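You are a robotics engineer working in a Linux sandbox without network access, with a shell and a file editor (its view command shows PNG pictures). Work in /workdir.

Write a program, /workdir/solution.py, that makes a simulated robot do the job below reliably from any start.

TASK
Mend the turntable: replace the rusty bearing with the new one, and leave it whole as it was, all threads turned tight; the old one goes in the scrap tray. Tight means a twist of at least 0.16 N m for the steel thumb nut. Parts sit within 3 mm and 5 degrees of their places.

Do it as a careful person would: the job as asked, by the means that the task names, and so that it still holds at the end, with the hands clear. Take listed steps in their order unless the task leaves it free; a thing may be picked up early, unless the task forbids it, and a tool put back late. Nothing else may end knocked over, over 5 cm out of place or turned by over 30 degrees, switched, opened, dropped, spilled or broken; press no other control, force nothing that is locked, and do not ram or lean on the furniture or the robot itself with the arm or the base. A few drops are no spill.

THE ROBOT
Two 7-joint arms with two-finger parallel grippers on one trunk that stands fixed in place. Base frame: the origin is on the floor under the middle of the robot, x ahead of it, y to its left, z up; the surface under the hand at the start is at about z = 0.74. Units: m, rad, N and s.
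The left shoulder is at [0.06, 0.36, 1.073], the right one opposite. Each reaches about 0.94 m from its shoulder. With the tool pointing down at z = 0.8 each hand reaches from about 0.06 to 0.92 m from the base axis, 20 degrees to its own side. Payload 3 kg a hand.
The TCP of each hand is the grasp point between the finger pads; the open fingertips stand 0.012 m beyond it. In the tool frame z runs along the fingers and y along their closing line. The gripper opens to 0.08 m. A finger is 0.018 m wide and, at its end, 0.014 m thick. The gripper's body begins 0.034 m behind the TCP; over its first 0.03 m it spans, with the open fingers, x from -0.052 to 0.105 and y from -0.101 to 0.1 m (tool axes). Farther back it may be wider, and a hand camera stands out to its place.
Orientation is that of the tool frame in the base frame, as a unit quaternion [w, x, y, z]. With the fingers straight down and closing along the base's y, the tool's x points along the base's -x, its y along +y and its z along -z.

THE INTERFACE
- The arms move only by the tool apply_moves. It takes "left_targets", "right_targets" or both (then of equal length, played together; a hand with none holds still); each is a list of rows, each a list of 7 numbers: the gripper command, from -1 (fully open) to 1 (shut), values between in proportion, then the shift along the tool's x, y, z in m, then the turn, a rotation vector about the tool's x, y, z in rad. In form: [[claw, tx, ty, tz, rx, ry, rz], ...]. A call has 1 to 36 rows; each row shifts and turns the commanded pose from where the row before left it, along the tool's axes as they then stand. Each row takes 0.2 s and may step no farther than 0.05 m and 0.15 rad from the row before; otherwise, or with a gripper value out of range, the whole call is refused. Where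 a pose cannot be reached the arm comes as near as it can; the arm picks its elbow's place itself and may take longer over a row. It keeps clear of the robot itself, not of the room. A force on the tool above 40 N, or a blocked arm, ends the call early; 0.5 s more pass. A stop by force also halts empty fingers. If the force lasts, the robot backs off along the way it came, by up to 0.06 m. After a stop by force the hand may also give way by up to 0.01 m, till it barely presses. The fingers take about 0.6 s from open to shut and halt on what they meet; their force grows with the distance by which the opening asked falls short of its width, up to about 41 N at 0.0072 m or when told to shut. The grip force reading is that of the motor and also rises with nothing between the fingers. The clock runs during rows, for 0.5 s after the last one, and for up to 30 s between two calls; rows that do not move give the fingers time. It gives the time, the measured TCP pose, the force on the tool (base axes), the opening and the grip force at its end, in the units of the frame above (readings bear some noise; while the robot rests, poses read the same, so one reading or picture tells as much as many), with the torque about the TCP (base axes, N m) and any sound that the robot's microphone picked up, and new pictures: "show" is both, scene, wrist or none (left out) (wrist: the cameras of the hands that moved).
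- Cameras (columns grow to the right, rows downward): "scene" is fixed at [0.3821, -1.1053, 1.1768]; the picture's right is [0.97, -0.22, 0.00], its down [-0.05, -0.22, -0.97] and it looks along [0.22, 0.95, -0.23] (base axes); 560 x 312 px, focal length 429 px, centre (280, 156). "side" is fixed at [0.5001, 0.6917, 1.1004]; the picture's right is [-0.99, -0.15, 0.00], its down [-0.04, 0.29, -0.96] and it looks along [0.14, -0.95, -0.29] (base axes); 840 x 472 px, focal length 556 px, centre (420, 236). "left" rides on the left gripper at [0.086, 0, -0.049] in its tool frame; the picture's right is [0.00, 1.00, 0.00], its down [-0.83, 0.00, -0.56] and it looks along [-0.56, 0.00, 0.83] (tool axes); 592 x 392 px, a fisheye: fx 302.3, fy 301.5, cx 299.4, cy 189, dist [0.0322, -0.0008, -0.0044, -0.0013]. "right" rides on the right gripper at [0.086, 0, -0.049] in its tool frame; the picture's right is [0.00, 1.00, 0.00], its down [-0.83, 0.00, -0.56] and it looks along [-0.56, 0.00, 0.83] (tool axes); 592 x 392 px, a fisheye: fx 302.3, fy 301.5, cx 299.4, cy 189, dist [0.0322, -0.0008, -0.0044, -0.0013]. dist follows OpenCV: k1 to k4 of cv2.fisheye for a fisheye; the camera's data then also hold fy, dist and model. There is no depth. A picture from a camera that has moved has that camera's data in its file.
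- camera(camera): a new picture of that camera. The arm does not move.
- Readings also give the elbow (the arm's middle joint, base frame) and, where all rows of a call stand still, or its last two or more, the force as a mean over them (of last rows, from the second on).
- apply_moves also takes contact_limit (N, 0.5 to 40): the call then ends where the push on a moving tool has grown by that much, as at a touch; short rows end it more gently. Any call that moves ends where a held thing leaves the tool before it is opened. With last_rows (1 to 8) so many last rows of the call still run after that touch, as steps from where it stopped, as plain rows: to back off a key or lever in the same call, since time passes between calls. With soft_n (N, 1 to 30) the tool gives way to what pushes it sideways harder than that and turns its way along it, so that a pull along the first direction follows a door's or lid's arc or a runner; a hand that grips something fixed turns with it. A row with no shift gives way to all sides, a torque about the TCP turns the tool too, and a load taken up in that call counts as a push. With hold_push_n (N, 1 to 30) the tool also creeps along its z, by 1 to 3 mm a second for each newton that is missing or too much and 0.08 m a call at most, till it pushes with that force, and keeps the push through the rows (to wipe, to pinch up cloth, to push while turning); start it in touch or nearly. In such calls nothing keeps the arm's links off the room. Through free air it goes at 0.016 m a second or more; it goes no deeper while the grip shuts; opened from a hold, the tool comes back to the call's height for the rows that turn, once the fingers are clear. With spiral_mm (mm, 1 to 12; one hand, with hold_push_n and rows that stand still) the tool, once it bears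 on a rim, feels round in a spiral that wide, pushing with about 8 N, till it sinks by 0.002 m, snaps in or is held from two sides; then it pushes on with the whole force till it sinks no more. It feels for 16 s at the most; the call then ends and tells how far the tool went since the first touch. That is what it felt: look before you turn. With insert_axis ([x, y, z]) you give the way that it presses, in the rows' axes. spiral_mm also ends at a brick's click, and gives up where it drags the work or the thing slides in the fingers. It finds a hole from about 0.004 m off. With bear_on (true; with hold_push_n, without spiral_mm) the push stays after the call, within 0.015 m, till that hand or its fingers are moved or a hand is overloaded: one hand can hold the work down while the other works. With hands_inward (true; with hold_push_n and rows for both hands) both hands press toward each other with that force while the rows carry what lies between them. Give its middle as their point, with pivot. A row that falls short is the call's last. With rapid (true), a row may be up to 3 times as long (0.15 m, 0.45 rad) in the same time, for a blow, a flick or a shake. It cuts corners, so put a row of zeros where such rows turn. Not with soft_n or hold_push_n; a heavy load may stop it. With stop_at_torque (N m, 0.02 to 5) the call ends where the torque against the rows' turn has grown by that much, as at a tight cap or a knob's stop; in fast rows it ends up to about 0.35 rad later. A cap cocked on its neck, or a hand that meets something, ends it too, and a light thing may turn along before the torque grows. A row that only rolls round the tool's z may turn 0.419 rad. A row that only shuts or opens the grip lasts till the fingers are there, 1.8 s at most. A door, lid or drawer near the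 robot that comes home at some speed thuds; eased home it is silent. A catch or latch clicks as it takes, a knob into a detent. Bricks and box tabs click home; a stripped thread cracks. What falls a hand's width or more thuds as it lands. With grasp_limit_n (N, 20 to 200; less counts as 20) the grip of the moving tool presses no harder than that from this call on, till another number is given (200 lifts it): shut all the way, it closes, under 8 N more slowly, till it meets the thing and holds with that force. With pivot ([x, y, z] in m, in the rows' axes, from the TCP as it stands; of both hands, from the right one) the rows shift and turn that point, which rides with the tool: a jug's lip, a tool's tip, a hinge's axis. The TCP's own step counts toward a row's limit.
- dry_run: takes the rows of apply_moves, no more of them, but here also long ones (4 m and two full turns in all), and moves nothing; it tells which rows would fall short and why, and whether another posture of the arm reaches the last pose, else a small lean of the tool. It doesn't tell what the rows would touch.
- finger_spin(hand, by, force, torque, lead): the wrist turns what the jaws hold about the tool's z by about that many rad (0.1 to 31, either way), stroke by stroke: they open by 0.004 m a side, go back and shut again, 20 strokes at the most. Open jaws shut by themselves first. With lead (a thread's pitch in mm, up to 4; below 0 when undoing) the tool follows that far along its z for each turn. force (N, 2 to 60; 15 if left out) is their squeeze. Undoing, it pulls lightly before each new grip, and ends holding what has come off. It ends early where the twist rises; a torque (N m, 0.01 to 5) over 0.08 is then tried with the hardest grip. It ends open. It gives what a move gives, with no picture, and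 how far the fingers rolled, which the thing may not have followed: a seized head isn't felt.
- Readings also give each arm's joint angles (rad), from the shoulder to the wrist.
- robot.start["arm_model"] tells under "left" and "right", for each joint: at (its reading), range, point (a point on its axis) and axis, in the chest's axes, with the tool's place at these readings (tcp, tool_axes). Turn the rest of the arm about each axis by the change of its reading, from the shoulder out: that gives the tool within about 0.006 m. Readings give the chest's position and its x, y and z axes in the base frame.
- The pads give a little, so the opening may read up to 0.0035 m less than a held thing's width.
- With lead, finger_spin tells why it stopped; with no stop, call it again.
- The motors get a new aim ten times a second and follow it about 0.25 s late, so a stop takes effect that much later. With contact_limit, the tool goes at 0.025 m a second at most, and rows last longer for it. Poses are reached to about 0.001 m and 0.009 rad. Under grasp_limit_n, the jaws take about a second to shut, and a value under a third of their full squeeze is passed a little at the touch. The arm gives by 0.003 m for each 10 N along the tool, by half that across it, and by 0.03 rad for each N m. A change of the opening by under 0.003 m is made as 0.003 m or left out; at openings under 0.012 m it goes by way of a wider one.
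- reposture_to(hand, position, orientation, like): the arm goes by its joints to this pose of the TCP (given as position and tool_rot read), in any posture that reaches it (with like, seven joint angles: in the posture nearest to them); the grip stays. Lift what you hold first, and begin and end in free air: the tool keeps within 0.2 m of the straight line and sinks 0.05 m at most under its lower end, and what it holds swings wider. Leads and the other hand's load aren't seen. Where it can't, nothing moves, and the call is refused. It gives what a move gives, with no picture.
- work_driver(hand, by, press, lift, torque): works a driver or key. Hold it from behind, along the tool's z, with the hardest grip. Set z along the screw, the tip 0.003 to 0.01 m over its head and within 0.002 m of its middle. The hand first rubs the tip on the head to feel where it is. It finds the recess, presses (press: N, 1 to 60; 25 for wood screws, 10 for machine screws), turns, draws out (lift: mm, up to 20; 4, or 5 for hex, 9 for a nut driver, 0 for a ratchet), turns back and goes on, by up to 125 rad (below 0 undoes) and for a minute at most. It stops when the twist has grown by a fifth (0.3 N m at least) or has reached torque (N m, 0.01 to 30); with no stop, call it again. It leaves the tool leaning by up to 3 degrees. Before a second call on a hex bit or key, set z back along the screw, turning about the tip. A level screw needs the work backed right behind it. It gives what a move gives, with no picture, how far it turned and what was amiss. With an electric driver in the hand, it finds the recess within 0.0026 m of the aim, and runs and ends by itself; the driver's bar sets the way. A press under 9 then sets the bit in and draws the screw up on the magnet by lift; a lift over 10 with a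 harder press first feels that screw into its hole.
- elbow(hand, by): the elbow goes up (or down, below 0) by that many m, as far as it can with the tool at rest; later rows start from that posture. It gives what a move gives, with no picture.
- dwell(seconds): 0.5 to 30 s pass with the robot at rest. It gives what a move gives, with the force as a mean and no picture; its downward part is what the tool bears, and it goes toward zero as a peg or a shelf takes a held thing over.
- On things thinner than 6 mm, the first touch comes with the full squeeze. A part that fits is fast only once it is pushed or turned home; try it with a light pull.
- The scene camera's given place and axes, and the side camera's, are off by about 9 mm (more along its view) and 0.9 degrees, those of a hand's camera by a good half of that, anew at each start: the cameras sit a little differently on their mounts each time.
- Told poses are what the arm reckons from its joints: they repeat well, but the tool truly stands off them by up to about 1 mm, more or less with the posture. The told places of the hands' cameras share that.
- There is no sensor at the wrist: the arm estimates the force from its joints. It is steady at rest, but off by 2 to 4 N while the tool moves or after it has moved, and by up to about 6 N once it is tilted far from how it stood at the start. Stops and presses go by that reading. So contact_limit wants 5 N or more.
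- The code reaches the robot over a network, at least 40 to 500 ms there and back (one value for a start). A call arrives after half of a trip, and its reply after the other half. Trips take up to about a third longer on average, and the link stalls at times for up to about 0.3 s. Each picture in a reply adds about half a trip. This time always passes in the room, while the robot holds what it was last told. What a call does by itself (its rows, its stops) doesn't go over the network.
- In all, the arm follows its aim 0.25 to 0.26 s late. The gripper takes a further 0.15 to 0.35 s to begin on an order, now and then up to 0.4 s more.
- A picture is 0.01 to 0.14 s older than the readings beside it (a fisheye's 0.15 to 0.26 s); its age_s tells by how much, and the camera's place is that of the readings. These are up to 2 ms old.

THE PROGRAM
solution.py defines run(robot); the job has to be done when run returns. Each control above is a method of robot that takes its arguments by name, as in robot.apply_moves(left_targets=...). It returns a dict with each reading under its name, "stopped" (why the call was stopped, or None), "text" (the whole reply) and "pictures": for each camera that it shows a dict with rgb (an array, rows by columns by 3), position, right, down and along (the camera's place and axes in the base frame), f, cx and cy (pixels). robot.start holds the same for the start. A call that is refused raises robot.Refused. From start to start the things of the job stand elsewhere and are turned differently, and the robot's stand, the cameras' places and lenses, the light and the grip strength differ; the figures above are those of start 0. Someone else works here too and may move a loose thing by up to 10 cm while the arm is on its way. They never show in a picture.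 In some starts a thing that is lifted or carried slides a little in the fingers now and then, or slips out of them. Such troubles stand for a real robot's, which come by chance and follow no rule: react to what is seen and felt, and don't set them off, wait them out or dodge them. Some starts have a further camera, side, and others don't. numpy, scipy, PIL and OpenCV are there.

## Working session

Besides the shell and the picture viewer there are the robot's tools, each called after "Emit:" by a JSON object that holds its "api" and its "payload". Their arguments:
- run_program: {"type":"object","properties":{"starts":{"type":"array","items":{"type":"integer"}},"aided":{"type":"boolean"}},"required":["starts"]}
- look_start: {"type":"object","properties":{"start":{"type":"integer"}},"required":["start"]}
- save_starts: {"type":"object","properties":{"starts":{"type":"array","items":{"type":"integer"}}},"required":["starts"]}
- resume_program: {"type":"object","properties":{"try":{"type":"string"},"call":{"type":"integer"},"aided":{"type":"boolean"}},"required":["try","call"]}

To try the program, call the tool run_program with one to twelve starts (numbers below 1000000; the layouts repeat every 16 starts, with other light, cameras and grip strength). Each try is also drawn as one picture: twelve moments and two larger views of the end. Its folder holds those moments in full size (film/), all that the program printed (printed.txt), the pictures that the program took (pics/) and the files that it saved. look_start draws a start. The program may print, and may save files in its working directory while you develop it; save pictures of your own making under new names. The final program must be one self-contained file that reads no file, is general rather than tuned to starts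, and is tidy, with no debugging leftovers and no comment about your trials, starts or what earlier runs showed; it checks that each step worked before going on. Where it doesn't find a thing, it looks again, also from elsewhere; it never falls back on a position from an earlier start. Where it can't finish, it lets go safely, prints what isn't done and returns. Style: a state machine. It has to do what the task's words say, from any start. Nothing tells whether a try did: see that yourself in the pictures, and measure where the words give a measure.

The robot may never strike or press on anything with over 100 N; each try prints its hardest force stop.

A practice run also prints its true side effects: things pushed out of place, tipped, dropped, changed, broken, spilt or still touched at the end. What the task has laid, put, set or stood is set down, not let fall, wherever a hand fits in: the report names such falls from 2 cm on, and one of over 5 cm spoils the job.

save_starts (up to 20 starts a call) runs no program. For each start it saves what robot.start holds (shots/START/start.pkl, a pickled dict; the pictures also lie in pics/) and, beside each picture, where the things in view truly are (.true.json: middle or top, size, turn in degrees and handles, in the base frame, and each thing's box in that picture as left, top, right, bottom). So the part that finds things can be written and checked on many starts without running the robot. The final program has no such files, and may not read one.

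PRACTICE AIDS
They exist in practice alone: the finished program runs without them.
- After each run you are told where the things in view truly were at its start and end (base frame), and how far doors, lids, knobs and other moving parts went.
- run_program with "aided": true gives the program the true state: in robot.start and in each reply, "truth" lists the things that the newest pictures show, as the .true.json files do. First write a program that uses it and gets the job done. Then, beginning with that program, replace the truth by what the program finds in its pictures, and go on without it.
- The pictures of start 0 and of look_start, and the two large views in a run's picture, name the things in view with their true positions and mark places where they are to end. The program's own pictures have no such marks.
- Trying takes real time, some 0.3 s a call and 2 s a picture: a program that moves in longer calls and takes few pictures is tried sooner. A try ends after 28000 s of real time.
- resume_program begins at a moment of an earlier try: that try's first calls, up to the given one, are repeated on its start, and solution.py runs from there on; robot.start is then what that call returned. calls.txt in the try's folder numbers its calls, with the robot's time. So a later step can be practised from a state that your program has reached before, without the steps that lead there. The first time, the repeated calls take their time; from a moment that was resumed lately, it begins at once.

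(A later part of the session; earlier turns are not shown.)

```bash
cd /workdir && cat src/p1_head.py src/p4_hand.py
```

```text
"""Mend the turntable: strip the spindle, scrap the rusty bearing, fit the new one and rebuild the stack.

Parts are handled with the tool leaning by 45 degrees, camera uppermost: the spindle then passes
between palm and camera, and the camera looks straight down on whatever is between the fingers.
Only the nut is turned with the tool upright.
"""
from collections import Counter, namedtuple
from contextlib import suppress
from itertools import product

import cv2
import numpy as np
from scipy.optimize import least_squares
from scipy.spatial.transform import Rotation

UP = np.array([0.0, 0.0, 1.0])

# Sizes and heights of the things of the job, in m.
TABLE = 0.740
MAT_SIZE = np.array([0.440, 0.500])
BASE_SIZE = np.array([0.120, 0.090])
BASE_TOP = TABLE + 0.030
SPINDLE_TOP = TABLE + 0.123
TRAY_WIDTH = 0.095
TRAY_WALL = 0.003
TRAY_FLOOR = TABLE + 0.004
TRAY_RIM = TABLE + 0.016
THREAD_PITCH = 0.00125
THREAD_TURNS = 6

# A part with a bevel is closed on top. The rings are radii on the upper face, each with its colour.
# A boss (diameter, height) is a narrower foot under the part.
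Part = namedtuple("Part", "name diameter height bore bevel seat rings boss", defaults=[(0.0, 0.0)])
RUSTY = Part("rusty bearing", 0.032, 0.012, 0.011, 0.0, TABLE + 0.032, ((0.008, "brown"), (0.013, "brown")))
NEW = Part("new bearing", 0.032, 0.012, 0.011, 0.0, TABLE + 0.032, ((0.0105, "blue"), (0.0068, "pale")))
DISC = Part("black index disc", 0.048, 0.014, 0.011, 0.0, TABLE + 0.044, ((0.011, "black"), (0.020, "black")))
SLEEVE = Part("brass sleeve", 0.022, 0.018, 0.011, 0.0, TABLE + 0.058, ((0.0083, "brass"),))
PLATTER = Part("white platter", 0.058, 0.012, 0.011, 0.0, TABLE + 0.076, ((0.017, "white"), (0.025, "white")))
COLLAR = Part("blue collar", 0.028, 0.011, 0.011, 0.0, TABLE + 0.088, ((0.008, "blue"), (0.012, "blue")))
NUT = Part("steel thumb nut", 0.029, 0.014, 0.009, 0.0, TABLE + 0.100, ((0.008, "pale"), (0.012, "pale")), (0.017, 0.005))
CAP = Part("red dust cap", 0.016, 0.016, 0.010, 0.003, TABLE + 0.115, ((0.0055, "red"),))
UPPER_PARTS = [DISC, SLEEVE, PLATTER, COLLAR, NUT, CAP]


def heading(angle):
    """Level unit vectors at the given angles."""
    return np.stack([np.cos(angle), np.sin(angle), np.zeros_like(angle, dtype=float)], axis=-1)


def at_height(point, z):
    return np.array([point[0], point[1], z])


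def gap(a, b):
    """Distance between two points as seen from above."""
    return float(np.hypot(a[0] - b[0], a[1] - b[1]))


def ramp(value, low, high):
    """0 at low, 1 at high, linear in between."""
    return np.clip((value - low) / (high - low), 0.0, 1.0)


def box_corners(xs, ys, zs):
    return np.array([[x, y, z] for x in xs for y in ys for z in zs])


# ---------------------------------------------------------------------------------------------- the hands

LEAN = np.radians(45)
GRIP_HEIGHT = 0.019                 # of the leaning TCP over a part's foot: the fingers' corners just clear the ground
HOVER = SPINDLE_TOP + 0.029         # TCP height at which a held part passes over the spindle
LOOKOUT = TABLE + 0.340
NEAR = 0.48                         # x of the lookouts that show the table's front edge
LOOKOUT_PLACES = [(0.64, 0.04), (0.55, 0.20), (0.55, -0.15), (0.74, 0.10), (NEAR, 0.0)]
EASY_REACH = 0.52                   # distance from the shoulder that suits the arm best
FULL_GRIP = 200
# Headings of the leaning tool against the line from the shoulder, best first. The mirrored ones lie most of a turn away.
WORK_ANGLES = np.array([1.05, 0.8, 1.3, 0.55, 1.55, 1.8])
ALL_ANGLES = np.r_[WORK_ANGLES, 2 * np.pi - WORK_ANGLES]
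# Points on the lower half of a unit ball.
BOWL = np.vstack([circle(UP, 1 + round(24 * np.sin(tilt))) * np.sin(tilt) - UP * np.cos(tilt) for tilt in np.linspace(0, np.pi / 2, 7)])


class Setback(Exception):
    """A step has not worked."""


def tool_axes(yaw, lean):
    """The tool leaning toward the heading yaw, camera uppermost, with its closing line level."""
    return Rotation.from_euler("ZY", [yaw, -lean]).as_matrix() @ np.diag([1.0, -1.0, -1.0])


class Hand:
    """One arm. Rows continue from the commanded pose, so that is tracked and checked against the readings."""

    def __init__(self, robot, name):
        self.robot, self.name = robot, name
        self.side = 1 if name == "left" else -1
        self.shoulder = np.array(robot.start["chest position"]) + [0.06, 0.36 * self.side, 0.0]
        self.reply = robot.start
        self.mount, self.calibrated = np.zeros(6), False
        self.claw, self.open_width, self.held_width = -1.0, 0.08, 0.0
        self.heard, self.strained = "", False
        self.resync()

    def reading(self, name):
        return np.array(self.reply[f"{self.name}_{name}"])

    def measured_axes(self):
        return Rotation.from_quat(np.roll(self.reading("tool_rot"), -1)).as_matrix()

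    def resync(self):
        """Take the measured pose as the commanded one; the last joint tells which full turn the yaw is in."""
        self.point, self.axes = self.reading("position"), self.measured_axes()
        rough = self.yaw_at(self.point, self.reading("joint angles")[6] + np.pi)
        self.yaw = rough + (np.arctan2(self.axes[0, 1], -self.axes[1, 1]) - rough + np.pi) % (2 * np.pi) - np.pi
        self.lean = np.arctan2(self.axes[:, 2] @ heading(self.yaw), -self.axes[2, 2])

    def yaw_at(self, point, angle):
        return np.arctan2(point[1] - self.shoulder[1], point[0] - self.shoulder[0]) + self.side * angle

    def angle(self):
        return self.side * (self.yaw - self.yaw_at(self.point, 0.0))

    def wrist(self, point, axes):
        """The wrist's middle in a pose: behind the gripper, and set off from its axis toward the shoulder."""
        inward = np.cross(np.cross(axes[:, 2], self.shoulder - point), axes[:, 2])
        return point - 0.21 * axes[:, 2] + 0.088 * inward / np.linalg.norm(inward)

    def slack(self, point, axes):
        """How far a pose is from stretching the arm straight, and from folding it up."""
        return min(0.719 - np.linalg.norm(self.wrist(point, axes) - self.shoulder),
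                   np.linalg.norm(point - 0.21 * axes[:, 2] - self.shoulder) - 0.285)

    def body(self, point, axes, opening):
        """Points all over the gripper and its camera in a pose, and over the underside of the wrist."""
        groups = [box_corners((-0.009, 0, 0.009), side * (opening / 2 + np.linspace(0, thick, 3)), (z,))
                  for side in (-1, 1) for z, thick in ((0.013, 0.013), (0.0, 0.015), (-0.012, 0.022), (-0.024, 0.030))]
        groups += [box_corners((-x, x), np.linspace(-0.1, 0.1, 17), (z,)) for x, z in ((0.018, -0.034), (0.028, -0.055), (0.032, -0.085))]
        groups.append(box_corners((-0.040, -0.052), (-0.018, 0, 0.018), np.linspace(-0.088, -0.048, 5)))
        groups.append(box_corners((0.06, 0.085, 0.105), (-0.02, 0, 0.02), (-0.065, -0.04)))
        groups.append(box_corners((-0.03, 0.03), np.linspace(0.04, 0.1, 6), np.linspace(-0.17, -0.1, 6)))
        links = [point - back * axes[:, 2] + 0.055 * BOWL for back in (0.13, 0.17, 0.21)]
        return np.vstack([point + np.vstack(groups) @ axes.T, *links, self.wrist(point, axes) + 0.065 * BOWL])

    def drawn_in(self, point, axes, spare=0.004):
        """The point, moved toward or away from the shoulder as far as the arm needs."""
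        while self.slack(point, axes) < spare and abs(gap(point, self.shoulder) - EASY_REACH) > 0.002:
            point = point + np.copysign(0.002, EASY_REACH - gap(point, self.shoulder)) * heading(self.yaw_at(point, 0.0))
        return point

    def work_yaws(self, point, spare=0.015, angles=WORK_ANGLES, lean=LEAN):
        """The headings, best first, with which the leaning tool can come down on a point."""
        yaws = [self.yaw_at(point, angle) for angle in angles]
        return [yaw for yaw in yaws if min(self.slack(at_height(point, z), tool_axes(yaw, lean)) for z in (point[2], HOVER)) > spare]

    def play(self, rows, **options):
        """Play rows, keeping what was heard meanwhile; returns why they were stopped, if they were."""
        self.reply = self.robot.apply_moves(**{f"{self.name}_targets": rows}, **options)
        self.heard += " ".join(line for line in self.reply["text"].splitlines() if line.startswith("heard"))
        stopped = self.reply["stopped"] or ""
        if "left the tool" in stopped:
            self.resync()
            raise Setback("the held part slipped out of the fingers")
        return stopped

    def send(self, rows, **options):
        """Play rows that end at the commanded pose; returns False where a touch ended them."""
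        stopped = self.play(rows, **options)
        if "row's line" in stopped:
            return False
        error = self.reading("position") - self.point
        turned = Rotation.from_matrix(self.axes.T @ self.measured_axes()).magnitude()
        astray = np.linalg.norm(error) > 0.012 or turned > 0.04
        if stopped or astray or "out of reach" in self.reply["text"]:
            self.resync()
        elif not options:
            self.point = self.point + 0.6 * error
        if stopped or astray:
            self.strained = not stopped
            raise Setback(f"the {self.name} hand did not get where it was sent ({stopped[:80] or 'out of reach'})")
        return True

    def move(self, point, yaw=None, lean=None, step=0.03, rest=0, **options):
        """Go to a pose, then stand still for so many rows; returns False where a touch ended the move."""
        start, old = self.point, np.array([self.yaw, self.lean])
        new = np.array([self.yaw if yaw is None else yaw, self.lean if lean is None else lean])
        distance, turn = np.linalg.norm(point - start), np.linalg.norm(new - old)
        rolling = old[1] == new[1] == 0 and distance < 0.003
        count = int(np.ceil(max(1, distance / step, turn / (0.41 if rolling else 0.135))))
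        shares = list(np.arange(1, count + 1) / count) + [1.0] * rest
        for first in range(0, len(shares), 36):
            rows = []
            for share in shares[first:first + 36]:
                self.yaw, self.lean = new if share == 1 else old + share * (new - old)
                place, axes = start + share * (point - start), tool_axes(self.yaw, self.lean)
                if share < 1 and place[2] > HOVER - 0.001 and not rolling:
                    place = self.drawn_in(place, axes, min(0.004, self.slack(point, tool_axes(*new))))
                turning = Rotation.from_matrix(self.axes.T @ axes).as_rotvec()
                rows.append([self.claw, *map(float, (place - self.point) @ self.axes), *map(float, turning)])
                self.point, self.axes = place, axes
            if not self.send(rows, **options):
                line = (point - start) / max(distance, 1e-9)
                self.point = start + line * np.clip((self.reading("position") - start) @ line, 0, distance)
                return False
        return True

    def lift_to(self, z, **options):
        return self.move(at_height(self.point, z), **options)

    def feel_to(self, z, limit):
        """Go slowly up or down to a height; returns False where a touch of limit newtons came first."""
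        return self.lift_to(z, step=0.005, contact_limit=limit)

    def ease_to(self, z, limit=8):
        """The same where no touch is expected: since the force reading wanders, a first stop is checked by a second try."""
        if self.feel_to(z, limit):
            return True
        self.lift_to(self.point[2] - np.copysign(0.003, z - self.point[2]))
        return self.feel_to(z, limit)

    def travel(self, point, yaw, lean=LEAN, rest=1):
        """Rise over all that stands on the table and go to a pose up there, or as near to it as the arm reaches."""
        if self.point[2] < HOVER - 0.001:
            self.lift_to(HOVER)
        angle = self.side * (yaw - self.yaw_at(point, 0.0))
        if (self.lean > 0 or lean > 0) and (angle > np.pi) != (self.angle() > np.pi):
            gate = self.drawn_in(at_height(self.point, max(self.point[2], HOVER + 0.03)), tool_axes(0.0, 0.0), 0.02)
            for each in (self.angle(), angle):
                self.move(gate, self.yaw_at(gate, np.clip(each, 1.3, 2 * np.pi - 1.3)), 0.0)
        self.move(self.drawn_in(point, tool_axes(yaw, lean), 0.001), yaw, lean, rest=rest)

    def set_opening(self, width):
        """Set the opening that the next rows ask for."""
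        self.claw = float(np.clip(1 - width / 0.04, -1, 1))
        self.open_width = width or self.open_width

    def grip(self, width, **options):
        self.set_opening(width)
        self.send([[self.claw, 0, 0, 0, 0, 0, 0]], **options)

    def shut_on(self, width, force=FULL_GRIP):
        """Shut the fingers; returns whether they hold something of this width."""
        self.held_width = width
        self.grip(0, grasp_limit_n=force)
        return self.holds()

    def holds(self):
        return abs(self.reading("opening") - self.held_width + 0.001) < 0.003 and self.reading("grasp_force") > 8

    def push_down(self, force, **options):
        """Push straight down for a while."""
        self.play([[self.claw, 0, 0, 0, 0, 0, 0]] * 6, hold_push_n=force, insert_axis=list(map(float, -UP @ self.axes)), **options)
        self.resync()

    def turn_to_stop(self, angle, torque):
        """Turn slowly about the vertical; returns whether the twist grew by that much on the way."""
        count = min(36, int(np.ceil(abs(angle) / 0.06)))
        stopped = self.play([[self.claw, 0, 0, 0, *map(float, UP @ self.axes * angle / count)]] * count, stop_at_torque=torque)
        self.resync()
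        return bool(stopped)

    def look(self):
        picture = self.robot.camera(camera=self.name)["pictures"][self.name]
        return View(picture, self.reading("position"), self.measured_axes(), self.reading("opening"), self.mount)

    def look_down_on(self, point, z, back=0.035, aside=0.0):
        """A view of a place, with the TCP at the height z, so far short of it and so far to its left."""
        poses = [(at_height(point, z) - back * heading(yaw) + aside * heading(yaw + np.pi / 2), yaw) for yaw in self.yaw_at(point, WORK_ANGLES)]
        self.travel(*max(poses, key=lambda pose: min(self.slack(pose[0], tool_axes(pose[1], LEAN)), 0.015)), rest=2)
        return self.look()

    def untangle(self):
        """Go back, high above the table, to the posture in which the arm began."""
        self.reply = self.robot.elbow(hand=self.name, by=0.3)
        with suppress(Setback):
            self.move(self.drawn_in(at_height(self.point, LOOKOUT), self.axes, 0.02))
        position, orientation, like = (list(self.robot.start[f"{self.name}_{name}"]) for name in ("position", "tool_rot", "joint angles"))
        self.reply = self.robot.reposture_to(hand=self.name, position=position, orientation=orientation, like=like)
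        self.strained = False
        self.resync()

    def withdraw(self):
        """Go up and out to this hand's own side."""
        point = np.array([0.40, 0.52 * self.side, TABLE + 0.38])
        if gap(point, self.point) > 0.01:
            self.travel(point, self.yaw_at(point, np.clip(self.angle(), 1.05, 2 * np.pi - 1.3)), self.lean, rest=0)


# ---------------------------------------------------------------------------------------------- room to work

Block = namedtuple("Block", "pose size radius top hollow")
CLUTTER_TOP = TABLE + 0.08


def block_distance(block, points):
    """Distance of points from a block's side as seen from above; below 0 within it."""
    local = np.abs((points - at_height(block.pose, 0)) @ heading(block.pose[2] + np.array([0, np.pi / 2])).T) - block.size / 2
    return np.linalg.norm(np.maximum(local, 0), axis=-1) + np.minimum(local.max(axis=-1), 0) - block.radius


class Floor:
    """Maps of how far within the bare table, and how far from all unknown things, each place is."""

    STEP = 0.004

    def __init__(self, views, base, known):
        self.grid = level_grid(base, 0.44, self.STEP, TABLE)
        white = np.any([block_distance(block, self.grid) < 0.012 for block in known], axis=0)
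        tan = np.zeros_like(white)
        for view in views:
            steep = np.linalg.norm((self.grid - view.origin)[..., :2], axis=2) < 1.3 * (view.origin[2] - TABLE)
            white |= steep & (view.read(view.likeness("white"), self.grid) > 0.5)
            tan |= steep & (view.read(view.likeness("tan"), self.grid) > 0.5)
        self.mat = Block(best_rectangle(white.astype(np.float32) - tan, self.grid, MAT_SIZE, 0.02)[0], MAT_SIZE, 0, TABLE, False)
        mat = block_distance(self.mat, self.grid) < 0.008
        patches = cv2.connectedComponents(cv2.morphologyEx((white & mat | tan).astype(np.uint8), cv2.MORPH_CLOSE, np.ones((4, 4))))[1]
        bare = patches == patches[len(patches) // 2, len(patches) // 2]
        in_front = self.grid[..., 0] < self.grid[mat][:, 0].min() + 0.016
        self.on_table, self.off_clutter = self.depth(bare), self.depth(bare | in_front)

    def depth(self, mask):
        return cv2.distanceTransform(np.pad(mask.astype(np.uint8), 1), cv2.DIST_L2, 5)[1:-1, 1:-1] * self.STEP

    def at(self, layer, points):
        return View.sample(layer, (points[..., 1::-1] - self.grid[0, 0, 1::-1]) / self.STEP)

    def clearance(self, points, blocks, middle):
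        """The least distance of a body's points from the known things, and from all else that stands on the table."""
        least = np.maximum(self.at(self.off_clutter, points) - self.STEP, points[:, 2] - CLUTTER_TOP).min()
        for block in blocks:
            aside = block_distance(block, points)
            if block.hollow and block_distance(block, middle) < 0:
                aside = -aside - TRAY_WALL
            least = min(least, np.maximum(aside, points[:, 2] - block.top).min())
        return least
```

```bash
cd /workdir && cat src/p2_view.py src/p3_parts.py
```

```text
# ---------------------------------------------------------------------------------------------- pictures

class View:
    """A picture of a hand's fisheye camera, with the geometry that maps the room into it."""

    def __init__(self, picture, tcp, tool_axes, opening, mount):
        self.told_origin = np.array(picture["position"])
        self.told_axes = np.array([picture["right"], picture["down"], picture["along"]]).T
        self.focal = np.array([picture["f"], picture["fy"]])
        self.middle = np.array([picture["cx"], picture["cy"]])
        self.distortion = np.r_[np.array(picture["dist"])[::-1], 1.0]
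        self.remount(mount)
        rgb = picture["rgb"].astype(np.float32)
        dimmest = rgb.min(axis=2)
        white = np.median(rgb[dimmest >= np.percentile(dimmest, 65)], axis=0)
        self.rgb = blur(rgb / np.maximum(white, 1), 0.7)
        self.visible = np.zeros(dimmest.shape, np.float32)
        self.visible[3:-3, 3:-3] = 1
        for side in (-1, 1):
            pad = box_corners((-0.010, 0.010), side * (opening / 2 + np.array([0.001, 0.016])), (-0.012, 0.013))
            shank = box_corners((-0.012, 0.012), side * (opening / 2 + np.array([0.006, 0.034])), (-0.036, -0.008))
            for corners in (pad, shank):
                self.cover(self.visible, tcp + corners @ tool_axes.T)

    def remount(self, mount):
        """Correct the told place of the camera by a shift and a turn in its own axes."""
        self.origin = self.told_origin + self.told_axes @ mount[:3]
        self.axes = self.told_axes @ Rotation.from_rotvec(mount[3:]).as_matrix()

    def project(self, points):
        local = (points - self.origin) @ self.axes
        across = np.maximum(np.hypot(local[..., 0], local[..., 1]), 1e-9)
        angle = np.minimum(np.arctan2(across, local[..., 2]), 1.5)
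        scale = angle * np.polyval(self.distortion, angle ** 2) / across
        return self.middle + self.focal * local[..., :2] * scale[..., None]

    def cover(self, mask, points):
        """Clear the part of a mask that a convex body with these corners hides."""
        hull = cv2.convexHull(np.round(self.project(points)).astype(np.int32))
        cv2.fillConvexPoly(mask, hull, 0)
        cv2.polylines(mask, [hull], True, 0, 5)

    @staticmethod
    def sample(image, pixels):
        """Values of an image at an array of pixel positions; 0 outside of it."""
        flat = pixels.reshape(-1, 2).astype(np.float32)
        grid = np.resize(flat, (len(flat) // 1024 + 1, 1024, 2))
        values = cv2.remap(image, grid, None, cv2.INTER_LINEAR).reshape(-1, *image.shape[2:])
        return values[:len(flat)].reshape(pixels.shape[:-1] + image.shape[2:])

    def read(self, image, points):
        return self.sample(image, self.project(points))

    def likeness(self, colour):
        """How well each pixel fits a named colour, from 0 to 1."""
        light = self.rgb.max(axis=2)
        red, green, blue = np.moveaxis(self.rgb, 2, 0) / (light + 0.05)
        grey = ramp(np.ptp(self.rgb, axis=2) / (light + 0.05), 0.22, 0.13)
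        tests = {
            "red": lambda: ramp(red - np.maximum(green, blue), 0.38, 0.50),
            "green": lambda: ramp(green - np.maximum(red, blue), 0.12, 0.25),
            "blue": lambda: ramp(blue - np.maximum(red, green), 0.15, 0.28),
            "brown": lambda: ramp(red - green, 0.05, 0.14) * ramp(red - green, 0.52, 0.42) * ramp(green - blue, -0.03, 0.02),
            "brass": lambda: ramp(green - blue, 0.25, 0.38) * ramp(red - green, 0.02, 0.10),
            "tan": lambda: ramp(green - blue, 0.08, 0.14) * ramp(red - green, 0.22, 0.16) * ramp(red - green, 0.0, 0.04),
            "slate": lambda: ramp(light, 0.82, 0.70) * ramp(blue - red, 0.42, 0.32) * ramp(np.maximum(red, green) - blue, 0.12, 0.05),
            "black": lambda: grey * ramp(light, 0.55, 0.42),
            "pale": lambda: ramp(np.ptp(self.rgb, axis=2) / (light + 0.05), 0.45, 0.30) * ramp(light, 0.28, 0.40),
            "white": lambda: grey * ramp(light, 0.55, 0.70),
        }
        return (tests[colour]() * self.visible).astype(np.float32)

    def edges(self, points, along, outward, reach, visible, rising=False):
        """Look for the edge nearest to each point of an outline, up to reach pixels to either side.

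        Returns the edges' pixels, their normals in the picture and their weights.
        With rising, only edges that get brighter outward count.
        """
        pixels = self.project(points)
        normals = (self.project(points + 1e-4 * along) - pixels)[:, ::-1] * [1, -1]
        normals /= np.linalg.norm(normals, axis=1)[:, None] + 1e-12
        normals[np.sum(normals * (self.project(points + 1e-4 * outward) - pixels), axis=1) < 0] *= -1
        steps = np.arange(-reach - 1, reach + 1.01, 0.5)
        lines = pixels[:, None] + steps[:, None] * normals[:, None]
        profile = self.sample(self.rgb, lines)
        slope = profile[:, 2:] - profile[:, :-2]
        strength = np.maximum(slope.mean(axis=2), 0) if rising else np.sqrt((slope ** 2).mean(axis=2))
        best = 1 + np.argmax((strength * (1 - 0.5 * (steps[1:-1] / (reach + 1)) ** 2))[:, 1:-1], axis=1)
        before, peak, after = (strength[np.arange(len(best)), best + k] for k in (-1, 0, 1))
        offset = steps[best + 1] + np.clip(0.25 * (after - before) / (2 * peak - before - after + 1e-6), -0.5, 0.5)
        weights = ramp(peak, 0.01, 0.05) * (peak >= np.maximum(before, after)) * (self.sample(visible, lines).min(axis=1) > 0.9)
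        return pixels + offset[:, None] * normals, normals, weights


def level_grid(centre, half, step, z):
    """A square grid of points on a level plane, indexed by x, then y."""
    span = np.arange(-round(half / step), round(half / step) + 1) * step
    x, y = np.meshgrid(centre[0] + span, centre[1] + span, indexing="ij")
    return np.stack([x, y, np.full_like(x, z)], axis=-1)


def peaks(score, grid, least, apart):
    """The points of a grid where a score is highest for so many cells around, the best first."""
    chosen = (score >= cv2.dilate(score, np.ones((2 * apart + 1,) * 2))) & (score > least)
    return grid[chosen][np.argsort(-score[chosen])]


def blur(image, width):
    return cv2.GaussianBlur(image, (0, 0), width)


def grain(image, visible, scale=1.0):
    """Cosine and sine of twice the direction in which an image changes, fading where it hardly does."""
    first, second = np.gradient(image, axis=(0, 1))
    power = (first ** 2 + second ** 2).mean(axis=2) + (0.012 * scale) ** 2
    weight = cv2.erode(visible, np.ones((3, 3))) / power
    return np.dstack([(first ** 2 - second ** 2).mean(axis=2) * weight, (2 * first * second).mean(axis=2) * weight]).astype(np.float32)


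def misfit(view, points, edges):
    """Weighted distances, in pixels, from outline points to the edges that were found for them."""
    pixels, normals, weights = edges
    return weights * np.sum((view.project(points) - pixels) * normals, axis=1)


def best_rectangle(fits, grid, size, margin, corner_marks=None, marks_at=None):
    """Pose (x, y, yaw) and score of the rectangle that best holds a patch in a map of fitting colour."""
    step = grid[1, 0, 0] - grid[0, 0, 0]
    offsets = level_grid((0, 0), np.hypot(*size) / 2 + 2 * margin, step, 0)
    best = (None, -np.inf)
    for yaw in np.arange(0, np.pi, np.pi / 36):
        local = np.abs(offsets @ heading(np.array([yaw, yaw + np.pi / 2])).T)
        beyond = (local - size / 2).max(axis=2)
        inside, around = beyond < 0, (beyond > margin / 2) & (beyond < 1.5 * margin)
        score = cv2.filter2D(fits, -1, (inside / inside.sum() - around / around.sum()).astype(np.float32))
        if corner_marks is not None:
            near = np.linalg.norm(local - marks_at, axis=2) < 1.5 * step
            score += cv2.filter2D(corner_marks, -1, (near / near.sum()).astype(np.float32))
        index = np.unravel_index(score.argmax(), score.shape)
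        if score[index] > best[1]:
            best = (np.r_[grid[index][:2], yaw], float(score[index]))
    return best


# ---------------------------------------------------------------------------------------------- the base

SCREWS = box_corners((-0.049, 0.049), (-0.0338, 0.0338), (BASE_TOP + 0.001,))


def placed(points, pose):
    """Points given in the base's own axes, with the base at the pose (x, y, yaw)."""
    return Rotation.from_rotvec(UP * pose[2]).apply(points) + at_height(pose, 0)


def spot_base(view, centre, half):
    """Rough pose and score of the base: a dark rectangle with a bright screw in each corner."""
    grid = level_grid(centre, half + 0.1, 0.002, BASE_TOP)
    slate = view.read(view.likeness("slate"), grid)
    light = view.read(view.rgb.mean(axis=2), grid)
    ring = (np.abs(np.linalg.norm(level_grid((0, 0), 0.008, 0.002, 0), axis=2) - 0.006) < 0.001).astype(np.uint8)
    surround = cv2.dilate(light, ring)
    dots = ramp(light / (surround + 0.02), 1.03, 1.25) * (surround < 0.75)
    return best_rectangle(slate, grid, BASE_SIZE, 0.012, cv2.dilate(dots, np.ones((5, 5))), SCREWS[-1, :2])


def find_screw(view, point, visible):
    """Middle of the bright screw head near a point, or None where it is hidden."""
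    offsets = level_grid((0, 0), 0.007, 0.00035, 0)
    radius = np.linalg.norm(offsets, axis=2)
    ring, disc = (radius > 0.005) & (radius < 0.0065), radius < 0.0046
    for _ in range(5):
        light = view.read(view.rgb, point + offsets).mean(axis=2)
        ground = np.median(light[ring]) + 0.02
        head = ramp(light / ground, 1.1, 1.5) * disc
        if head.sum() < 20:
            return None
        point = point + np.tensordot(head, offsets, 2) / head.sum()
    bare = ground < 0.7 and np.percentile(light[ring], 95) < 1.35 * ground
    return point if bare and view.read(visible, point + offsets[disc]).min() > 0.9 else None


class BaseSighting:
    """The screws and the upper edges of the base, as measured in one view around a supposed pose."""

    def __init__(self, view, pose, hiding=()):
        self.view = view
        visible = view.visible.copy()
        for body in hiding:
            view.cover(visible, body)
        seen = [find_screw(view, screw, visible) for screw in placed(SCREWS, pose)]
        self.screws = SCREWS[[point is not None for point in seen]]
        self.screw_pixels = view.project(np.array([point for point in seen if point is not None]).reshape(-1, 3))
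        outward = heading(np.repeat(np.arange(4) * np.pi / 2, 16))
        along = np.cross(UP, outward) * np.tile(np.linspace(-0.42, 0.42, 16), 4)[:, None]
        self.rim = (outward / 2 + along) * np.r_[BASE_SIZE + 0.0002, 0] + UP * BASE_TOP
        rim, outward = placed(self.rim, pose), placed(outward, (0, 0, pose[2]))
        pixels, normals, weights = view.edges(rim, np.cross(UP, outward), outward, 3, visible, rising=True)
        self.edges = pixels, normals, weights * (np.sum((rim - view.origin) * outward, axis=1) > 0.002)

    def errors(self, pose, edge_weight):
        """Misfits in pixels, were the base at this pose."""
        return np.r_[(self.view.project(placed(self.screws, pose)) - self.screw_pixels).ravel(),
                     edge_weight * misfit(self.view, placed(self.rim, pose), self.edges)]

    def support(self, pose):
        """Number of screws, plus that of whole sides' worth of edge points, that agree with this pose."""
        errors = np.abs(self.errors(pose, 1.0))
        screws, edges = errors[:2 * len(self.screws)].reshape(-1, 2), errors[2 * len(self.screws):]
        return float(np.sum(screws.max(axis=1) < 2.5) + np.sum((edges < 1.5) & (self.edges[2] > 0.9)) / 16)


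def fit_base(view, pose, hiding=()):
    """Refine the base's pose in a view; returns it with its support."""
    for edge_weight in (0.05, 0.4, 0.4):
        start, sighting = pose, BaseSighting(view, pose, hiding)
        pose = least_squares(lambda new: np.r_[sighting.errors(new, edge_weight), (new - start) * [50, 50, 5]],
                             start, loss="soft_l1", f_scale=0.3, x_scale=[1e-3, 1e-3, 1e-2]).x
    return pose, sighting.support(pose)


def fit_mount(views, poses):
    """The camera's true mounting and the base's pose that best explain several views of the base."""
    spread = np.array([0.005] * 3 + [0.010] * 3)

    def errors(unknowns):
        for view in views:
            view.remount(unknowns[:6])
        return np.concatenate([0.3 * unknowns[:6] / spread] + [each.errors(unknowns[6:], edge_weight) for each in sightings])

    unknowns = np.r_[np.zeros(6), poses[0]]
    for edge_weight in (0.05, 0.2, 0.4):
        sightings = [BaseSighting(view, pose) for view, pose in zip(views, poses)]
        unknowns = least_squares(errors, unknowns, loss="soft_l1", f_scale=0.3, x_scale=np.r_[spread, 1e-3, 1e-3, 1e-2]).x
        poses = [unknowns[6:]] * len(views)
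        errors(unknowns)
    return unknowns[:6], unknowns[6:], min(each.support(unknowns[6:]) for each in sightings)


# ---------------------------------------------------------------------------------------------- parts and trays

Pose = namedtuple("Pose", "centre axis")


def circle(axis, count):
    """Unit vectors all round an axis."""
    first = np.cross(axis, UP if abs(axis[2]) < 0.9 else heading(0.0))
    first /= np.linalg.norm(first)
    angles = np.arange(count)[:, None] * 2 * np.pi / count
    return np.cos(angles) * first + np.sin(angles) * np.cross(axis, first)


def cylinder(centre, diameter, height, axis=UP):
    """Points on both rims of a cylinder."""
    rim = centre + circle(axis, 24) * diameter / 2
    return np.vstack([rim - axis * height / 2, rim + axis * height / 2])


def stand(part, axis):
    """Height of a part's middle over its lowest point."""
    return (part.diameter * np.hypot(axis[0], axis[1]) + part.height * abs(axis[2])) / 2


def silhouette(centre, axis, eye, diameter, height, bevel=0.0):
    """Points, tangents and outward directions of the silhouette of a cylinder, the rim's points first."""
    sight, radius, out = eye - centre, diameter / 2, circle(axis, 48)
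    ends = np.where(out @ sight > radius, -1.0, 1.0) * np.copysign(1.0, sight @ axis)
    tip = np.abs(out @ sight) > abs(axis @ sight)
    inset, drop = (bevel * ((ends > 0) & corner)[:, None] for corner in (tip, ~tip))
    rim = centre + out * (radius - inset) + axis * (ends[:, None] * height / 2 - drop)
    pieces = [(rim, np.cross(axis, out), out + axis * (ends * tip)[:, None])]
    across = np.cross(axis, sight) / np.linalg.norm(sight)
    count = int(15 * np.linalg.norm(across) * (height - bevel) / diameter)
    levels = ((np.arange(count)[:, None] + 0.5) / max(count, 1)) * (height - bevel) - height / 2
    for side in (across, -across) if count else ():
        side = np.tile(side / np.linalg.norm(side), (count, 1))
        pieces.append((centre + side * radius + levels * axis, np.tile(axis, (count, 1)), side))
    return [np.vstack(each) for each in zip(*pieces)]


def part_outline(part, pose, eye):
    """The same for a whole part, with its boss and the near rim of its bore where they show."""
    (centre, axis), (boss_diameter, boss_height) = pose, part.boss
    facing, out = (eye - centre) @ axis, circle(axis, 24)
    pieces = [silhouette(centre + axis * boss_height / 2, axis, eye, part.diameter, part.height - boss_height, part.bevel)]
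    if boss_height:
        boss = silhouette(centre - axis * (part.height - boss_height) / 2, axis, eye, boss_diameter, boss_height)
        under = centre - axis * (part.height / 2 - boss_height)
        crossing = boss[0] + np.outer((under - boss[0]) @ axis / max(facing, 1e-6), eye - centre)
        shows = (facing < 0) | (np.linalg.norm(crossing - under, axis=1) > part.diameter / 2)
        pieces.append([each[shows] for each in boss])
    if facing < 0 or not part.bevel:
        pieces.append((centre + out * part.bore / 2 + axis * np.copysign(part.height / 2, facing), np.cross(axis, out), out))
    return [np.vstack(each) for each in zip(*pieces)]


def fit_part(views, part, pose, rise=1e-6, tilt=1e-6):
    """Refine a part's pose on its outline, and tell the share of it that agrees; height and axis may be off by rise and tilt."""
    spread, start = np.array([0.01, 0.01, rise, tilt, tilt, tilt]), pose.centre

    def errors(step):
        turn = Rotation.from_rotvec(step[3:]).as_matrix()
        moved = [pose.centre + step[:3] + (points - pose.centre) @ turn.T for points, _, _ in outlines]
        return np.concatenate([*map(misfit, views, moved, edges), (step + np.r_[pose.centre - start, 0, 0, 0]) / spread])

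    for reach in (4, 2, 2):
        outlines = [part_outline(part, pose, view.origin) for view in views]
        edges = [view.edges(*outline, reach, view.visible) for view, outline in zip(views, outlines)]
        result = least_squares(errors, np.zeros(6), bounds=(-2 * spread, 2 * spread), loss="cauchy", f_scale=reach / 3, x_scale=spread / 10)
        pose = Pose(pose.centre + result.x[:3], Rotation.from_rotvec(result.x[3:]).apply(pose.axis))
    weights = np.concatenate([each[2] for each in edges])
    in_sight = sum(np.sum(view.read(view.visible, outline[0]) > 0.9) for view, outline in zip(views, outlines))
    return pose, float(weights @ (np.abs(result.fun[:-6]) < 1.3 * weights) / max(in_sight, 16))


def face_colours(view, part, top, visible):
    """How well the rings round the middle of a level face have the part's colours, from 0 to 1."""
    rings = [(top + circle(UP, 36) * radius, view.likeness(colour) * visible) for radius, colour in part.rings]
    return min(view.read(fits, ring).sum() / max(view.read(visible, ring).sum(), 8) for ring, fits in rings)


def resemblance(view, part, centre):
    """How much a place looks like the part lying flat: by its colours, its dark bore and its contrast with the ground."""
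    top, out = centre + UP * part.height / 2, circle(UP, 36)
    face, *ground = (top + out * (part.diameter / 2 + beyond) for beyond in (-0.003, 0.002, 0.007))
    seen = view.read(view.visible, face) * view.read(view.visible, ground[1])
    contrast = ramp(np.abs(view.read(view.rgb, face) - view.read(view.rgb, np.array(ground))).max(axis=(0, 2)), 0.03, 0.08)
    score = face_colours(view, part, top, view.visible) * (contrast @ seen) / max(seen.sum(), 24)
    middle, rest = (np.median(view.read(view.rgb, points).max(axis=1)) for points in (top + out * part.bore / 5, face))
    return float(score * (ramp(middle / rest, 0.6, 0.8) if part.bevel else ramp(middle, 0.62, 0.48)))


def spot_part(view, part, centre, half, floor):
    """The likeliest places of a part that lies flat at this height, by its rims and its colour."""
    pixel = np.linalg.norm(view.origin - at_height(centre, floor)) / view.focal[0]
    step = max(pixel, 0.0005)
    grid = level_grid(centre, half + part.diameter / 2, step, floor + part.height)
    straight, slanted = np.moveaxis(grain(view.read(view.rgb, grid), view.read(view.visible, grid), step / pixel), 2, 0)
    offsets = level_grid((0, 0), part.diameter / 2 + 2 * step, step, 0)
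    radius, twice = np.linalg.norm(offsets, axis=2), 2 * np.arctan2(offsets[..., 1], offsets[..., 0])

    def mean(field, kernel, factor=1.0):
        return cv2.filter2D(field.astype(np.float32), -1, (factor * kernel / kernel.sum()).astype(np.float32))

    rims = [np.exp(-((radius - size / 2) / step) ** 2) for size in (part.diameter, part.bore)[:1 if part.bevel else 2]]
    score = np.mean([mean(straight, rim, np.cos(twice)) + mean(slanted, rim, np.sin(twice)) for rim in rims], axis=0)
    size, colour = part.rings[0]
    score *= ramp(mean(view.read(view.likeness(colour), grid), np.exp(-((radius - size) / step) ** 2)), 0.1, 0.5)
    score *= np.abs(grid[..., :2] - centre[:2]).max(axis=2) <= half
    return peaks(score, grid, 0.15, 3)[:4] - UP * part.height / 2


def find_part(view, part, centre, half, floor):
    """All that looks like this part lying flat near a place, as (pose, score), the best first."""
    fits = [fit_part([view], part, Pose(place, UP)) for place in spot_part(view, part, centre, half, floor)]
    enough = (0.5, 0.75) if part.bevel else (0.1, 0.3)
    return sorted([(pose, resemblance(view, part, pose.centre) * ramp(share, *enough)) for pose, share in fits], key=lambda fit: -fit[1])


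def traces(view, part, centre, half):
    """Places, the best first, where a part may lie in any way: a patch of its colour or, if it is pale, a hole or a knot of edges."""
    grid = level_grid(centre, half, 0.001, TABLE + 0.015)
    colour, visible = part.rings[0][1], view.read(view.visible, grid)
    fits, size = view.read(view.likeness(colour), grid), 1000 * part.diameter / 4
    if colour not in ("pale", "white"):
        return peaks((blur(fits, size) - blur(fits, 3 * size)) * visible, grid, 0.2, 12)
    rgb = view.read(view.rgb, grid)
    edges = grain(rgb, visible, 0.002 * view.focal[0] / np.linalg.norm(view.origin - at_height(centre, TABLE)))
    busy, light = np.linalg.norm(edges, axis=2), rgb.max(axis=2)
    knot = blur(busy, 7) - np.linalg.norm(blur(edges, 7), axis=2) - blur(busy, 20)
    hole = blur(1 - light / (cv2.morphologyEx(light, cv2.MORPH_CLOSE, np.ones((17, 17))) + 0.01), 2.5)
    return peaks((knot + hole) * ramp(blur(fits, 7), 0.4, 0.7) * visible, grid, 0.3, 12)


def looks_like_top(view, part, end, axis):
    """Above 0 where an end of a part shows no boss and, if its top is closed, no hole either."""
    if part.bevel:
        middle, rim = (np.median(view.read(view.rgb, end + circle(axis, 12) * radius).max(axis=1))
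                       for radius in (part.bore / 6, (part.bore + part.diameter) / 4))
        return middle / (rim + 0.01) - 0.75
    radii = part.boss[0] / 2 + np.linspace(-0.002, 0.003, 7)
    light = view.read(view.rgb, end + circle(axis, 24) * radii[:, None, None]).mean(axis=2)
    roughness = np.percentile(np.abs(np.diff(light, 2, axis=0)).max(axis=0), 80) / (np.median(light) + 0.01)
    return 0.037 - min(roughness, 0.07)


def right_way_round(views, part, pose):
    """The pose with the axis pointing to the part's top; where both ends are alike, to the higher one."""
    centre, axis = pose
    vote = axis[2]
    if part.bevel or part.boss[1]:
        facings = [(view.origin - centre) @ axis for view in views]
        vote = sum(facing * looks_like_top(view, part, centre + axis * np.copysign(part.height / 2, facing), axis)
                   for view, facing in zip(views, facings))
    return Pose(centre, axis * np.copysign(1, vote))


def grain_lines(part, pose, eye):
    """Points and directions of the lines that a part shows: its outline and, on bare steel, the streaks along its side."""
    points, along, _ = part_outline(part, pose, eye)
    out = circle(pose.axis, 72)
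    out = out[(out @ (eye - pose.centre) > np.linalg.norm(eye - pose.centre) / 2) & (part is NUT)]
    return np.vstack([points, pose.centre + out * part.diameter / 2 + pose.axis * part.boss[1] / 2]), np.vstack([along, np.tile(pose.axis, (len(out), 1))])


def stands_free(part, pose):
    """Whether a part rests on an end or on its side, on the table or on the base, without leaning on anything."""
    foot = pose.centre[2] - stand(part, pose.axis)
    return min(abs(foot - TABLE - 0.001), abs(foot - BASE_TOP)) < 0.0045 and not 0.25 < abs(pose.axis[2]) < 0.97


def find_fallen(views, part, trace, highest):
    """Pose and score of a part that lies in any way, up to so high, near the line of sight to a trace in the first view.

    Bare steel hardly stands out from the mat: for it, soft shadows are filtered out and poses that need no prop are favoured.
    """
    steel = part is NUT
    colours = [np.max([view.likeness(colour) for _, colour in part.rings], axis=0) for view in views]
    grains = [blur(grain(view.rgb - steel * blur(view.rgb, 3), view.visible, 0.7 if steel else 1.0), 1.0) for view in views]
    maps = [np.dstack([each, colour, view.visible]) for each, colour, view in zip(grains, colours, views)]

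    def scores(pose, shifts):
        total = 0
        for view, image in zip(views, maps):
            points, along = grain_lines(part, pose, view.origin)
            step = view.project(points + 1e-4 * along) - view.project(points)
            twice, length = 2 * np.arctan2(step[:, 1], step[:, 0]), np.linalg.norm(step, axis=1)
            offsets = (view.project(pose.centre + shifts) - view.project(pose.centre))[:, None]
            rim = view.sample(image, view.project(points) + offsets)
            body = view.sample(image, view.project(pose.centre + 0.75 * (points[:48:2] - pose.centre)) + offsets)
            lined_up = np.maximum(rim[..., 0] * np.cos(twice) - rim[..., 1] * np.sin(twice), 0 if steel else -1) @ length
            coloured = ramp(body[..., 2].sum(axis=1) / (body[..., 3].sum(axis=1) + 1), 0.2, 0.7)
            total += coloured * lined_up / np.maximum(rim[..., 3] @ length, 0.7 * length.sum())
        return total / len(views) + 0.1 * (steel and stands_free(part, pose))

    tilts = np.radians(np.arange(0, 181 if part.bevel else 91, 22.5))
    axes = [UP * np.cos(tilt) + out * np.sin(tilt) for tilt in tilts for out in circle(UP, max(1, round(16 * np.sin(tilt))))]
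    shifts = level_grid((0, 0), 0.004 + part.diameter / 6, 0.0015, 0).reshape(-1, 3)
    guesses = []
    for axis, floor in product(axes, np.arange(TABLE, highest + 0.004, 0.008)):
        rise = floor + stand(part, axis) - trace[2]
        pose = Pose(trace + (views[0].origin - trace) * rise / (views[0].origin[2] - trace[2]), axis)
        rated = scores(pose, shifts)
        guesses.append((rated.max(), Pose(pose.centre + shifts[rated.argmax()], axis)))
    fits = [fit_part(views, part, pose, 0.01, 0.3) for _, pose in sorted(guesses, key=lambda guess: -guess[0])[:16]]
    rated = [(pose, float(scores(pose, np.zeros((1, 3)))[0]), share) for pose, share in fits]
    pose, score, _ = max(rated, key=lambda fit: fit[1] + 0.5 * fit[2] * (not steel))
    return fit_part(views, part, right_way_round(views, part, pose), 0.01, 0.3)[0], score


def find_tray(view, colour, centre, half):
    """Pose (x, y, yaw) of the tray of this colour, or None."""
    grid = level_grid(centre, half + TRAY_WIDTH, 0.002, TRAY_RIM - 0.002)
    pose, score = best_rectangle(view.read(view.likeness(colour), grid), grid, np.full(2, TRAY_WIDTH), 0.006)
    return pose if score > 0.55 else None
```

```bash
cd /workdir && cat dev/e12.py; cat dev/wrap.py; cat /tmp/sub.py
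```

```text
def PREPARE(job):
    rng=np.random.default_rng(int(abs(job.hands[0].point.sum())*1e6)%100000+SEED)
    count=Counter(); plan={}
    def wrap(hand):
        plain=hand.play
        def play(rows,**options):
            moving=len(rows)>2 and np.abs(np.array(rows)[:,1:4]).sum()>0.03 and 'hold_push_n' not in options
            part=job.held
            if part is not None and moving and job.release_lean is None and count[part]<1 and count['all']<MAXDROPS and rng.random()<CHANCE.get(part.name,CHANCE['else']):
                k=rng.integers(2,len(rows)+1)
                if (hand.point[2]<0.80 and 'park' in REC.log[-1][3]) or (part is NUT and 'contact_limit' in options): return plain(rows,**options)
                rows=[list(r) for r in rows[:k]]
                for r in rows[-3:]: r[0]=1-(part.diameter+0.004)/0.04
                plain(rows,**options); plain([[1-(part.diameter+0.004)/0.04,0,0,0,0,0,0]]); plain([[1,0,0,0,0,0,0]]); hand.resync()
                count[part]+=1; count['all']+=1
                raise Setback('induced drop of %s at %s'%(part.name,hand.point.round(3)))
            return plain(rows,**options)
        hand.play=play
    for hand in job.hands: wrap(hand)
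    plain=job.sight_fallen
    def sight_fallen(part,point):
        r=plain(part,point); t=REC.truth[part.name]; print('        truly',t['centre'],t['tilt']); return r
    job.sight_fallen=sight_fallen
SEED=3; MAXDROPS=2; MAXCALLS=760; CHANCE={'steel thumb nut':0.3,'red dust cap':0.15,'else':0.035}


# ---- practice recorder (not part of the final program)
import pickle as _pk, traceback as _tb, sys as _sys
class _Rec:
    def __init__(s, robot):
        s._r=robot; s.start=robot.start; s.Refused=robot.Refused; s.log=[]; s.truth={}; s.tag=''; s.clock=0; s.job=None; s.lines=[]
        s._note('start',{},robot.start)
    def _note(s,name,k,r):
        for t in r.get('truth') or []: s.truth[t['name']]=t
        e={a:b for a,b in r.items() if a!='pictures'}
        e['pictures']={c:{**{a:b for a,b in p.items() if a!='rgb'},'png':cv2.imencode('.png',p['rgb'][:,:,::-1])[1]} for c,p in (r.get('pictures') or {}).items()}
        f=_sys._getframe(2); names=[]
        while f is not None and f.f_code.co_name!='run': names.append(f.f_code.co_name); f=f.f_back
        tag='/'.join(n for n in names[::-1] if n not in('look','send','<lambda>'))
        j=s.job
        if j is not None:
            e['job']=dict(held=j.held and j.held.name,stack=[p.name for p in j.stack],base=j.base,trays=dict(j.trays),loose={p.name:tuple(v) for p,v in j.loose.items()},mount={h.name:h.mount for h in j.hands},point={h.name:h.point for h in j.hands})
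        s.log.append((name,k,e,tag)); s.clock=r.get('clock',s.clock)
        ex=[x[:150] for x in r.get('text','').split('\n') if ('heard' in x or 'left the tool' in x or 'out of reach' in x or '40 N' in x or 'slid' in x or 'blocked' in x or 'spiral' in x)]
        if ex: _say('       #%d t=%.0f %s %s'%(len(s.log)-1,s.clock,tag,ex))
    def __getattr__(s,name):
        f=getattr(s._r,name)
        def call(**k):
            if len(s.log)>globals().get('MAXCALLS',900): raise RuntimeError('too many calls')
            r=f(**k); s._note(name,k,r); return r
        return call
_print=print
def _say(*a):
    REC.lines.append(' '.join(map(str,a)))
def print(*a):
    t=' '.join(map(str,a))
    if not t.startswith(' '): t='#%d t=%.0f %s'%(len(REC.log)-1,REC.clock,t); _print(t[:170])
    _say(t)
def run(robot):
    global REC
    REC=_Rec(robot)
    try:
        REC.job=Job(REC)
        if 'PREPARE' in globals(): PREPARE(REC.job)
        REC.job.run()
    except Exception: print(_tb.format_exc()[-160:]); _say(_tb.format_exc())
    finally:
        _pk.dump(REC.log,open('log.pkl','wb')); open('notes.txt','w').write('\n'.join(REC.lines)+'\n')
def sub(p,pairs):
    p='/workdir/src/'+p; s=open(p).read()
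    for a,b in pairs:
        assert s.count(a)==1,(p,a,s.count(a))
        s=s.replace(a,b)
    open(p,'w').write(s)
```

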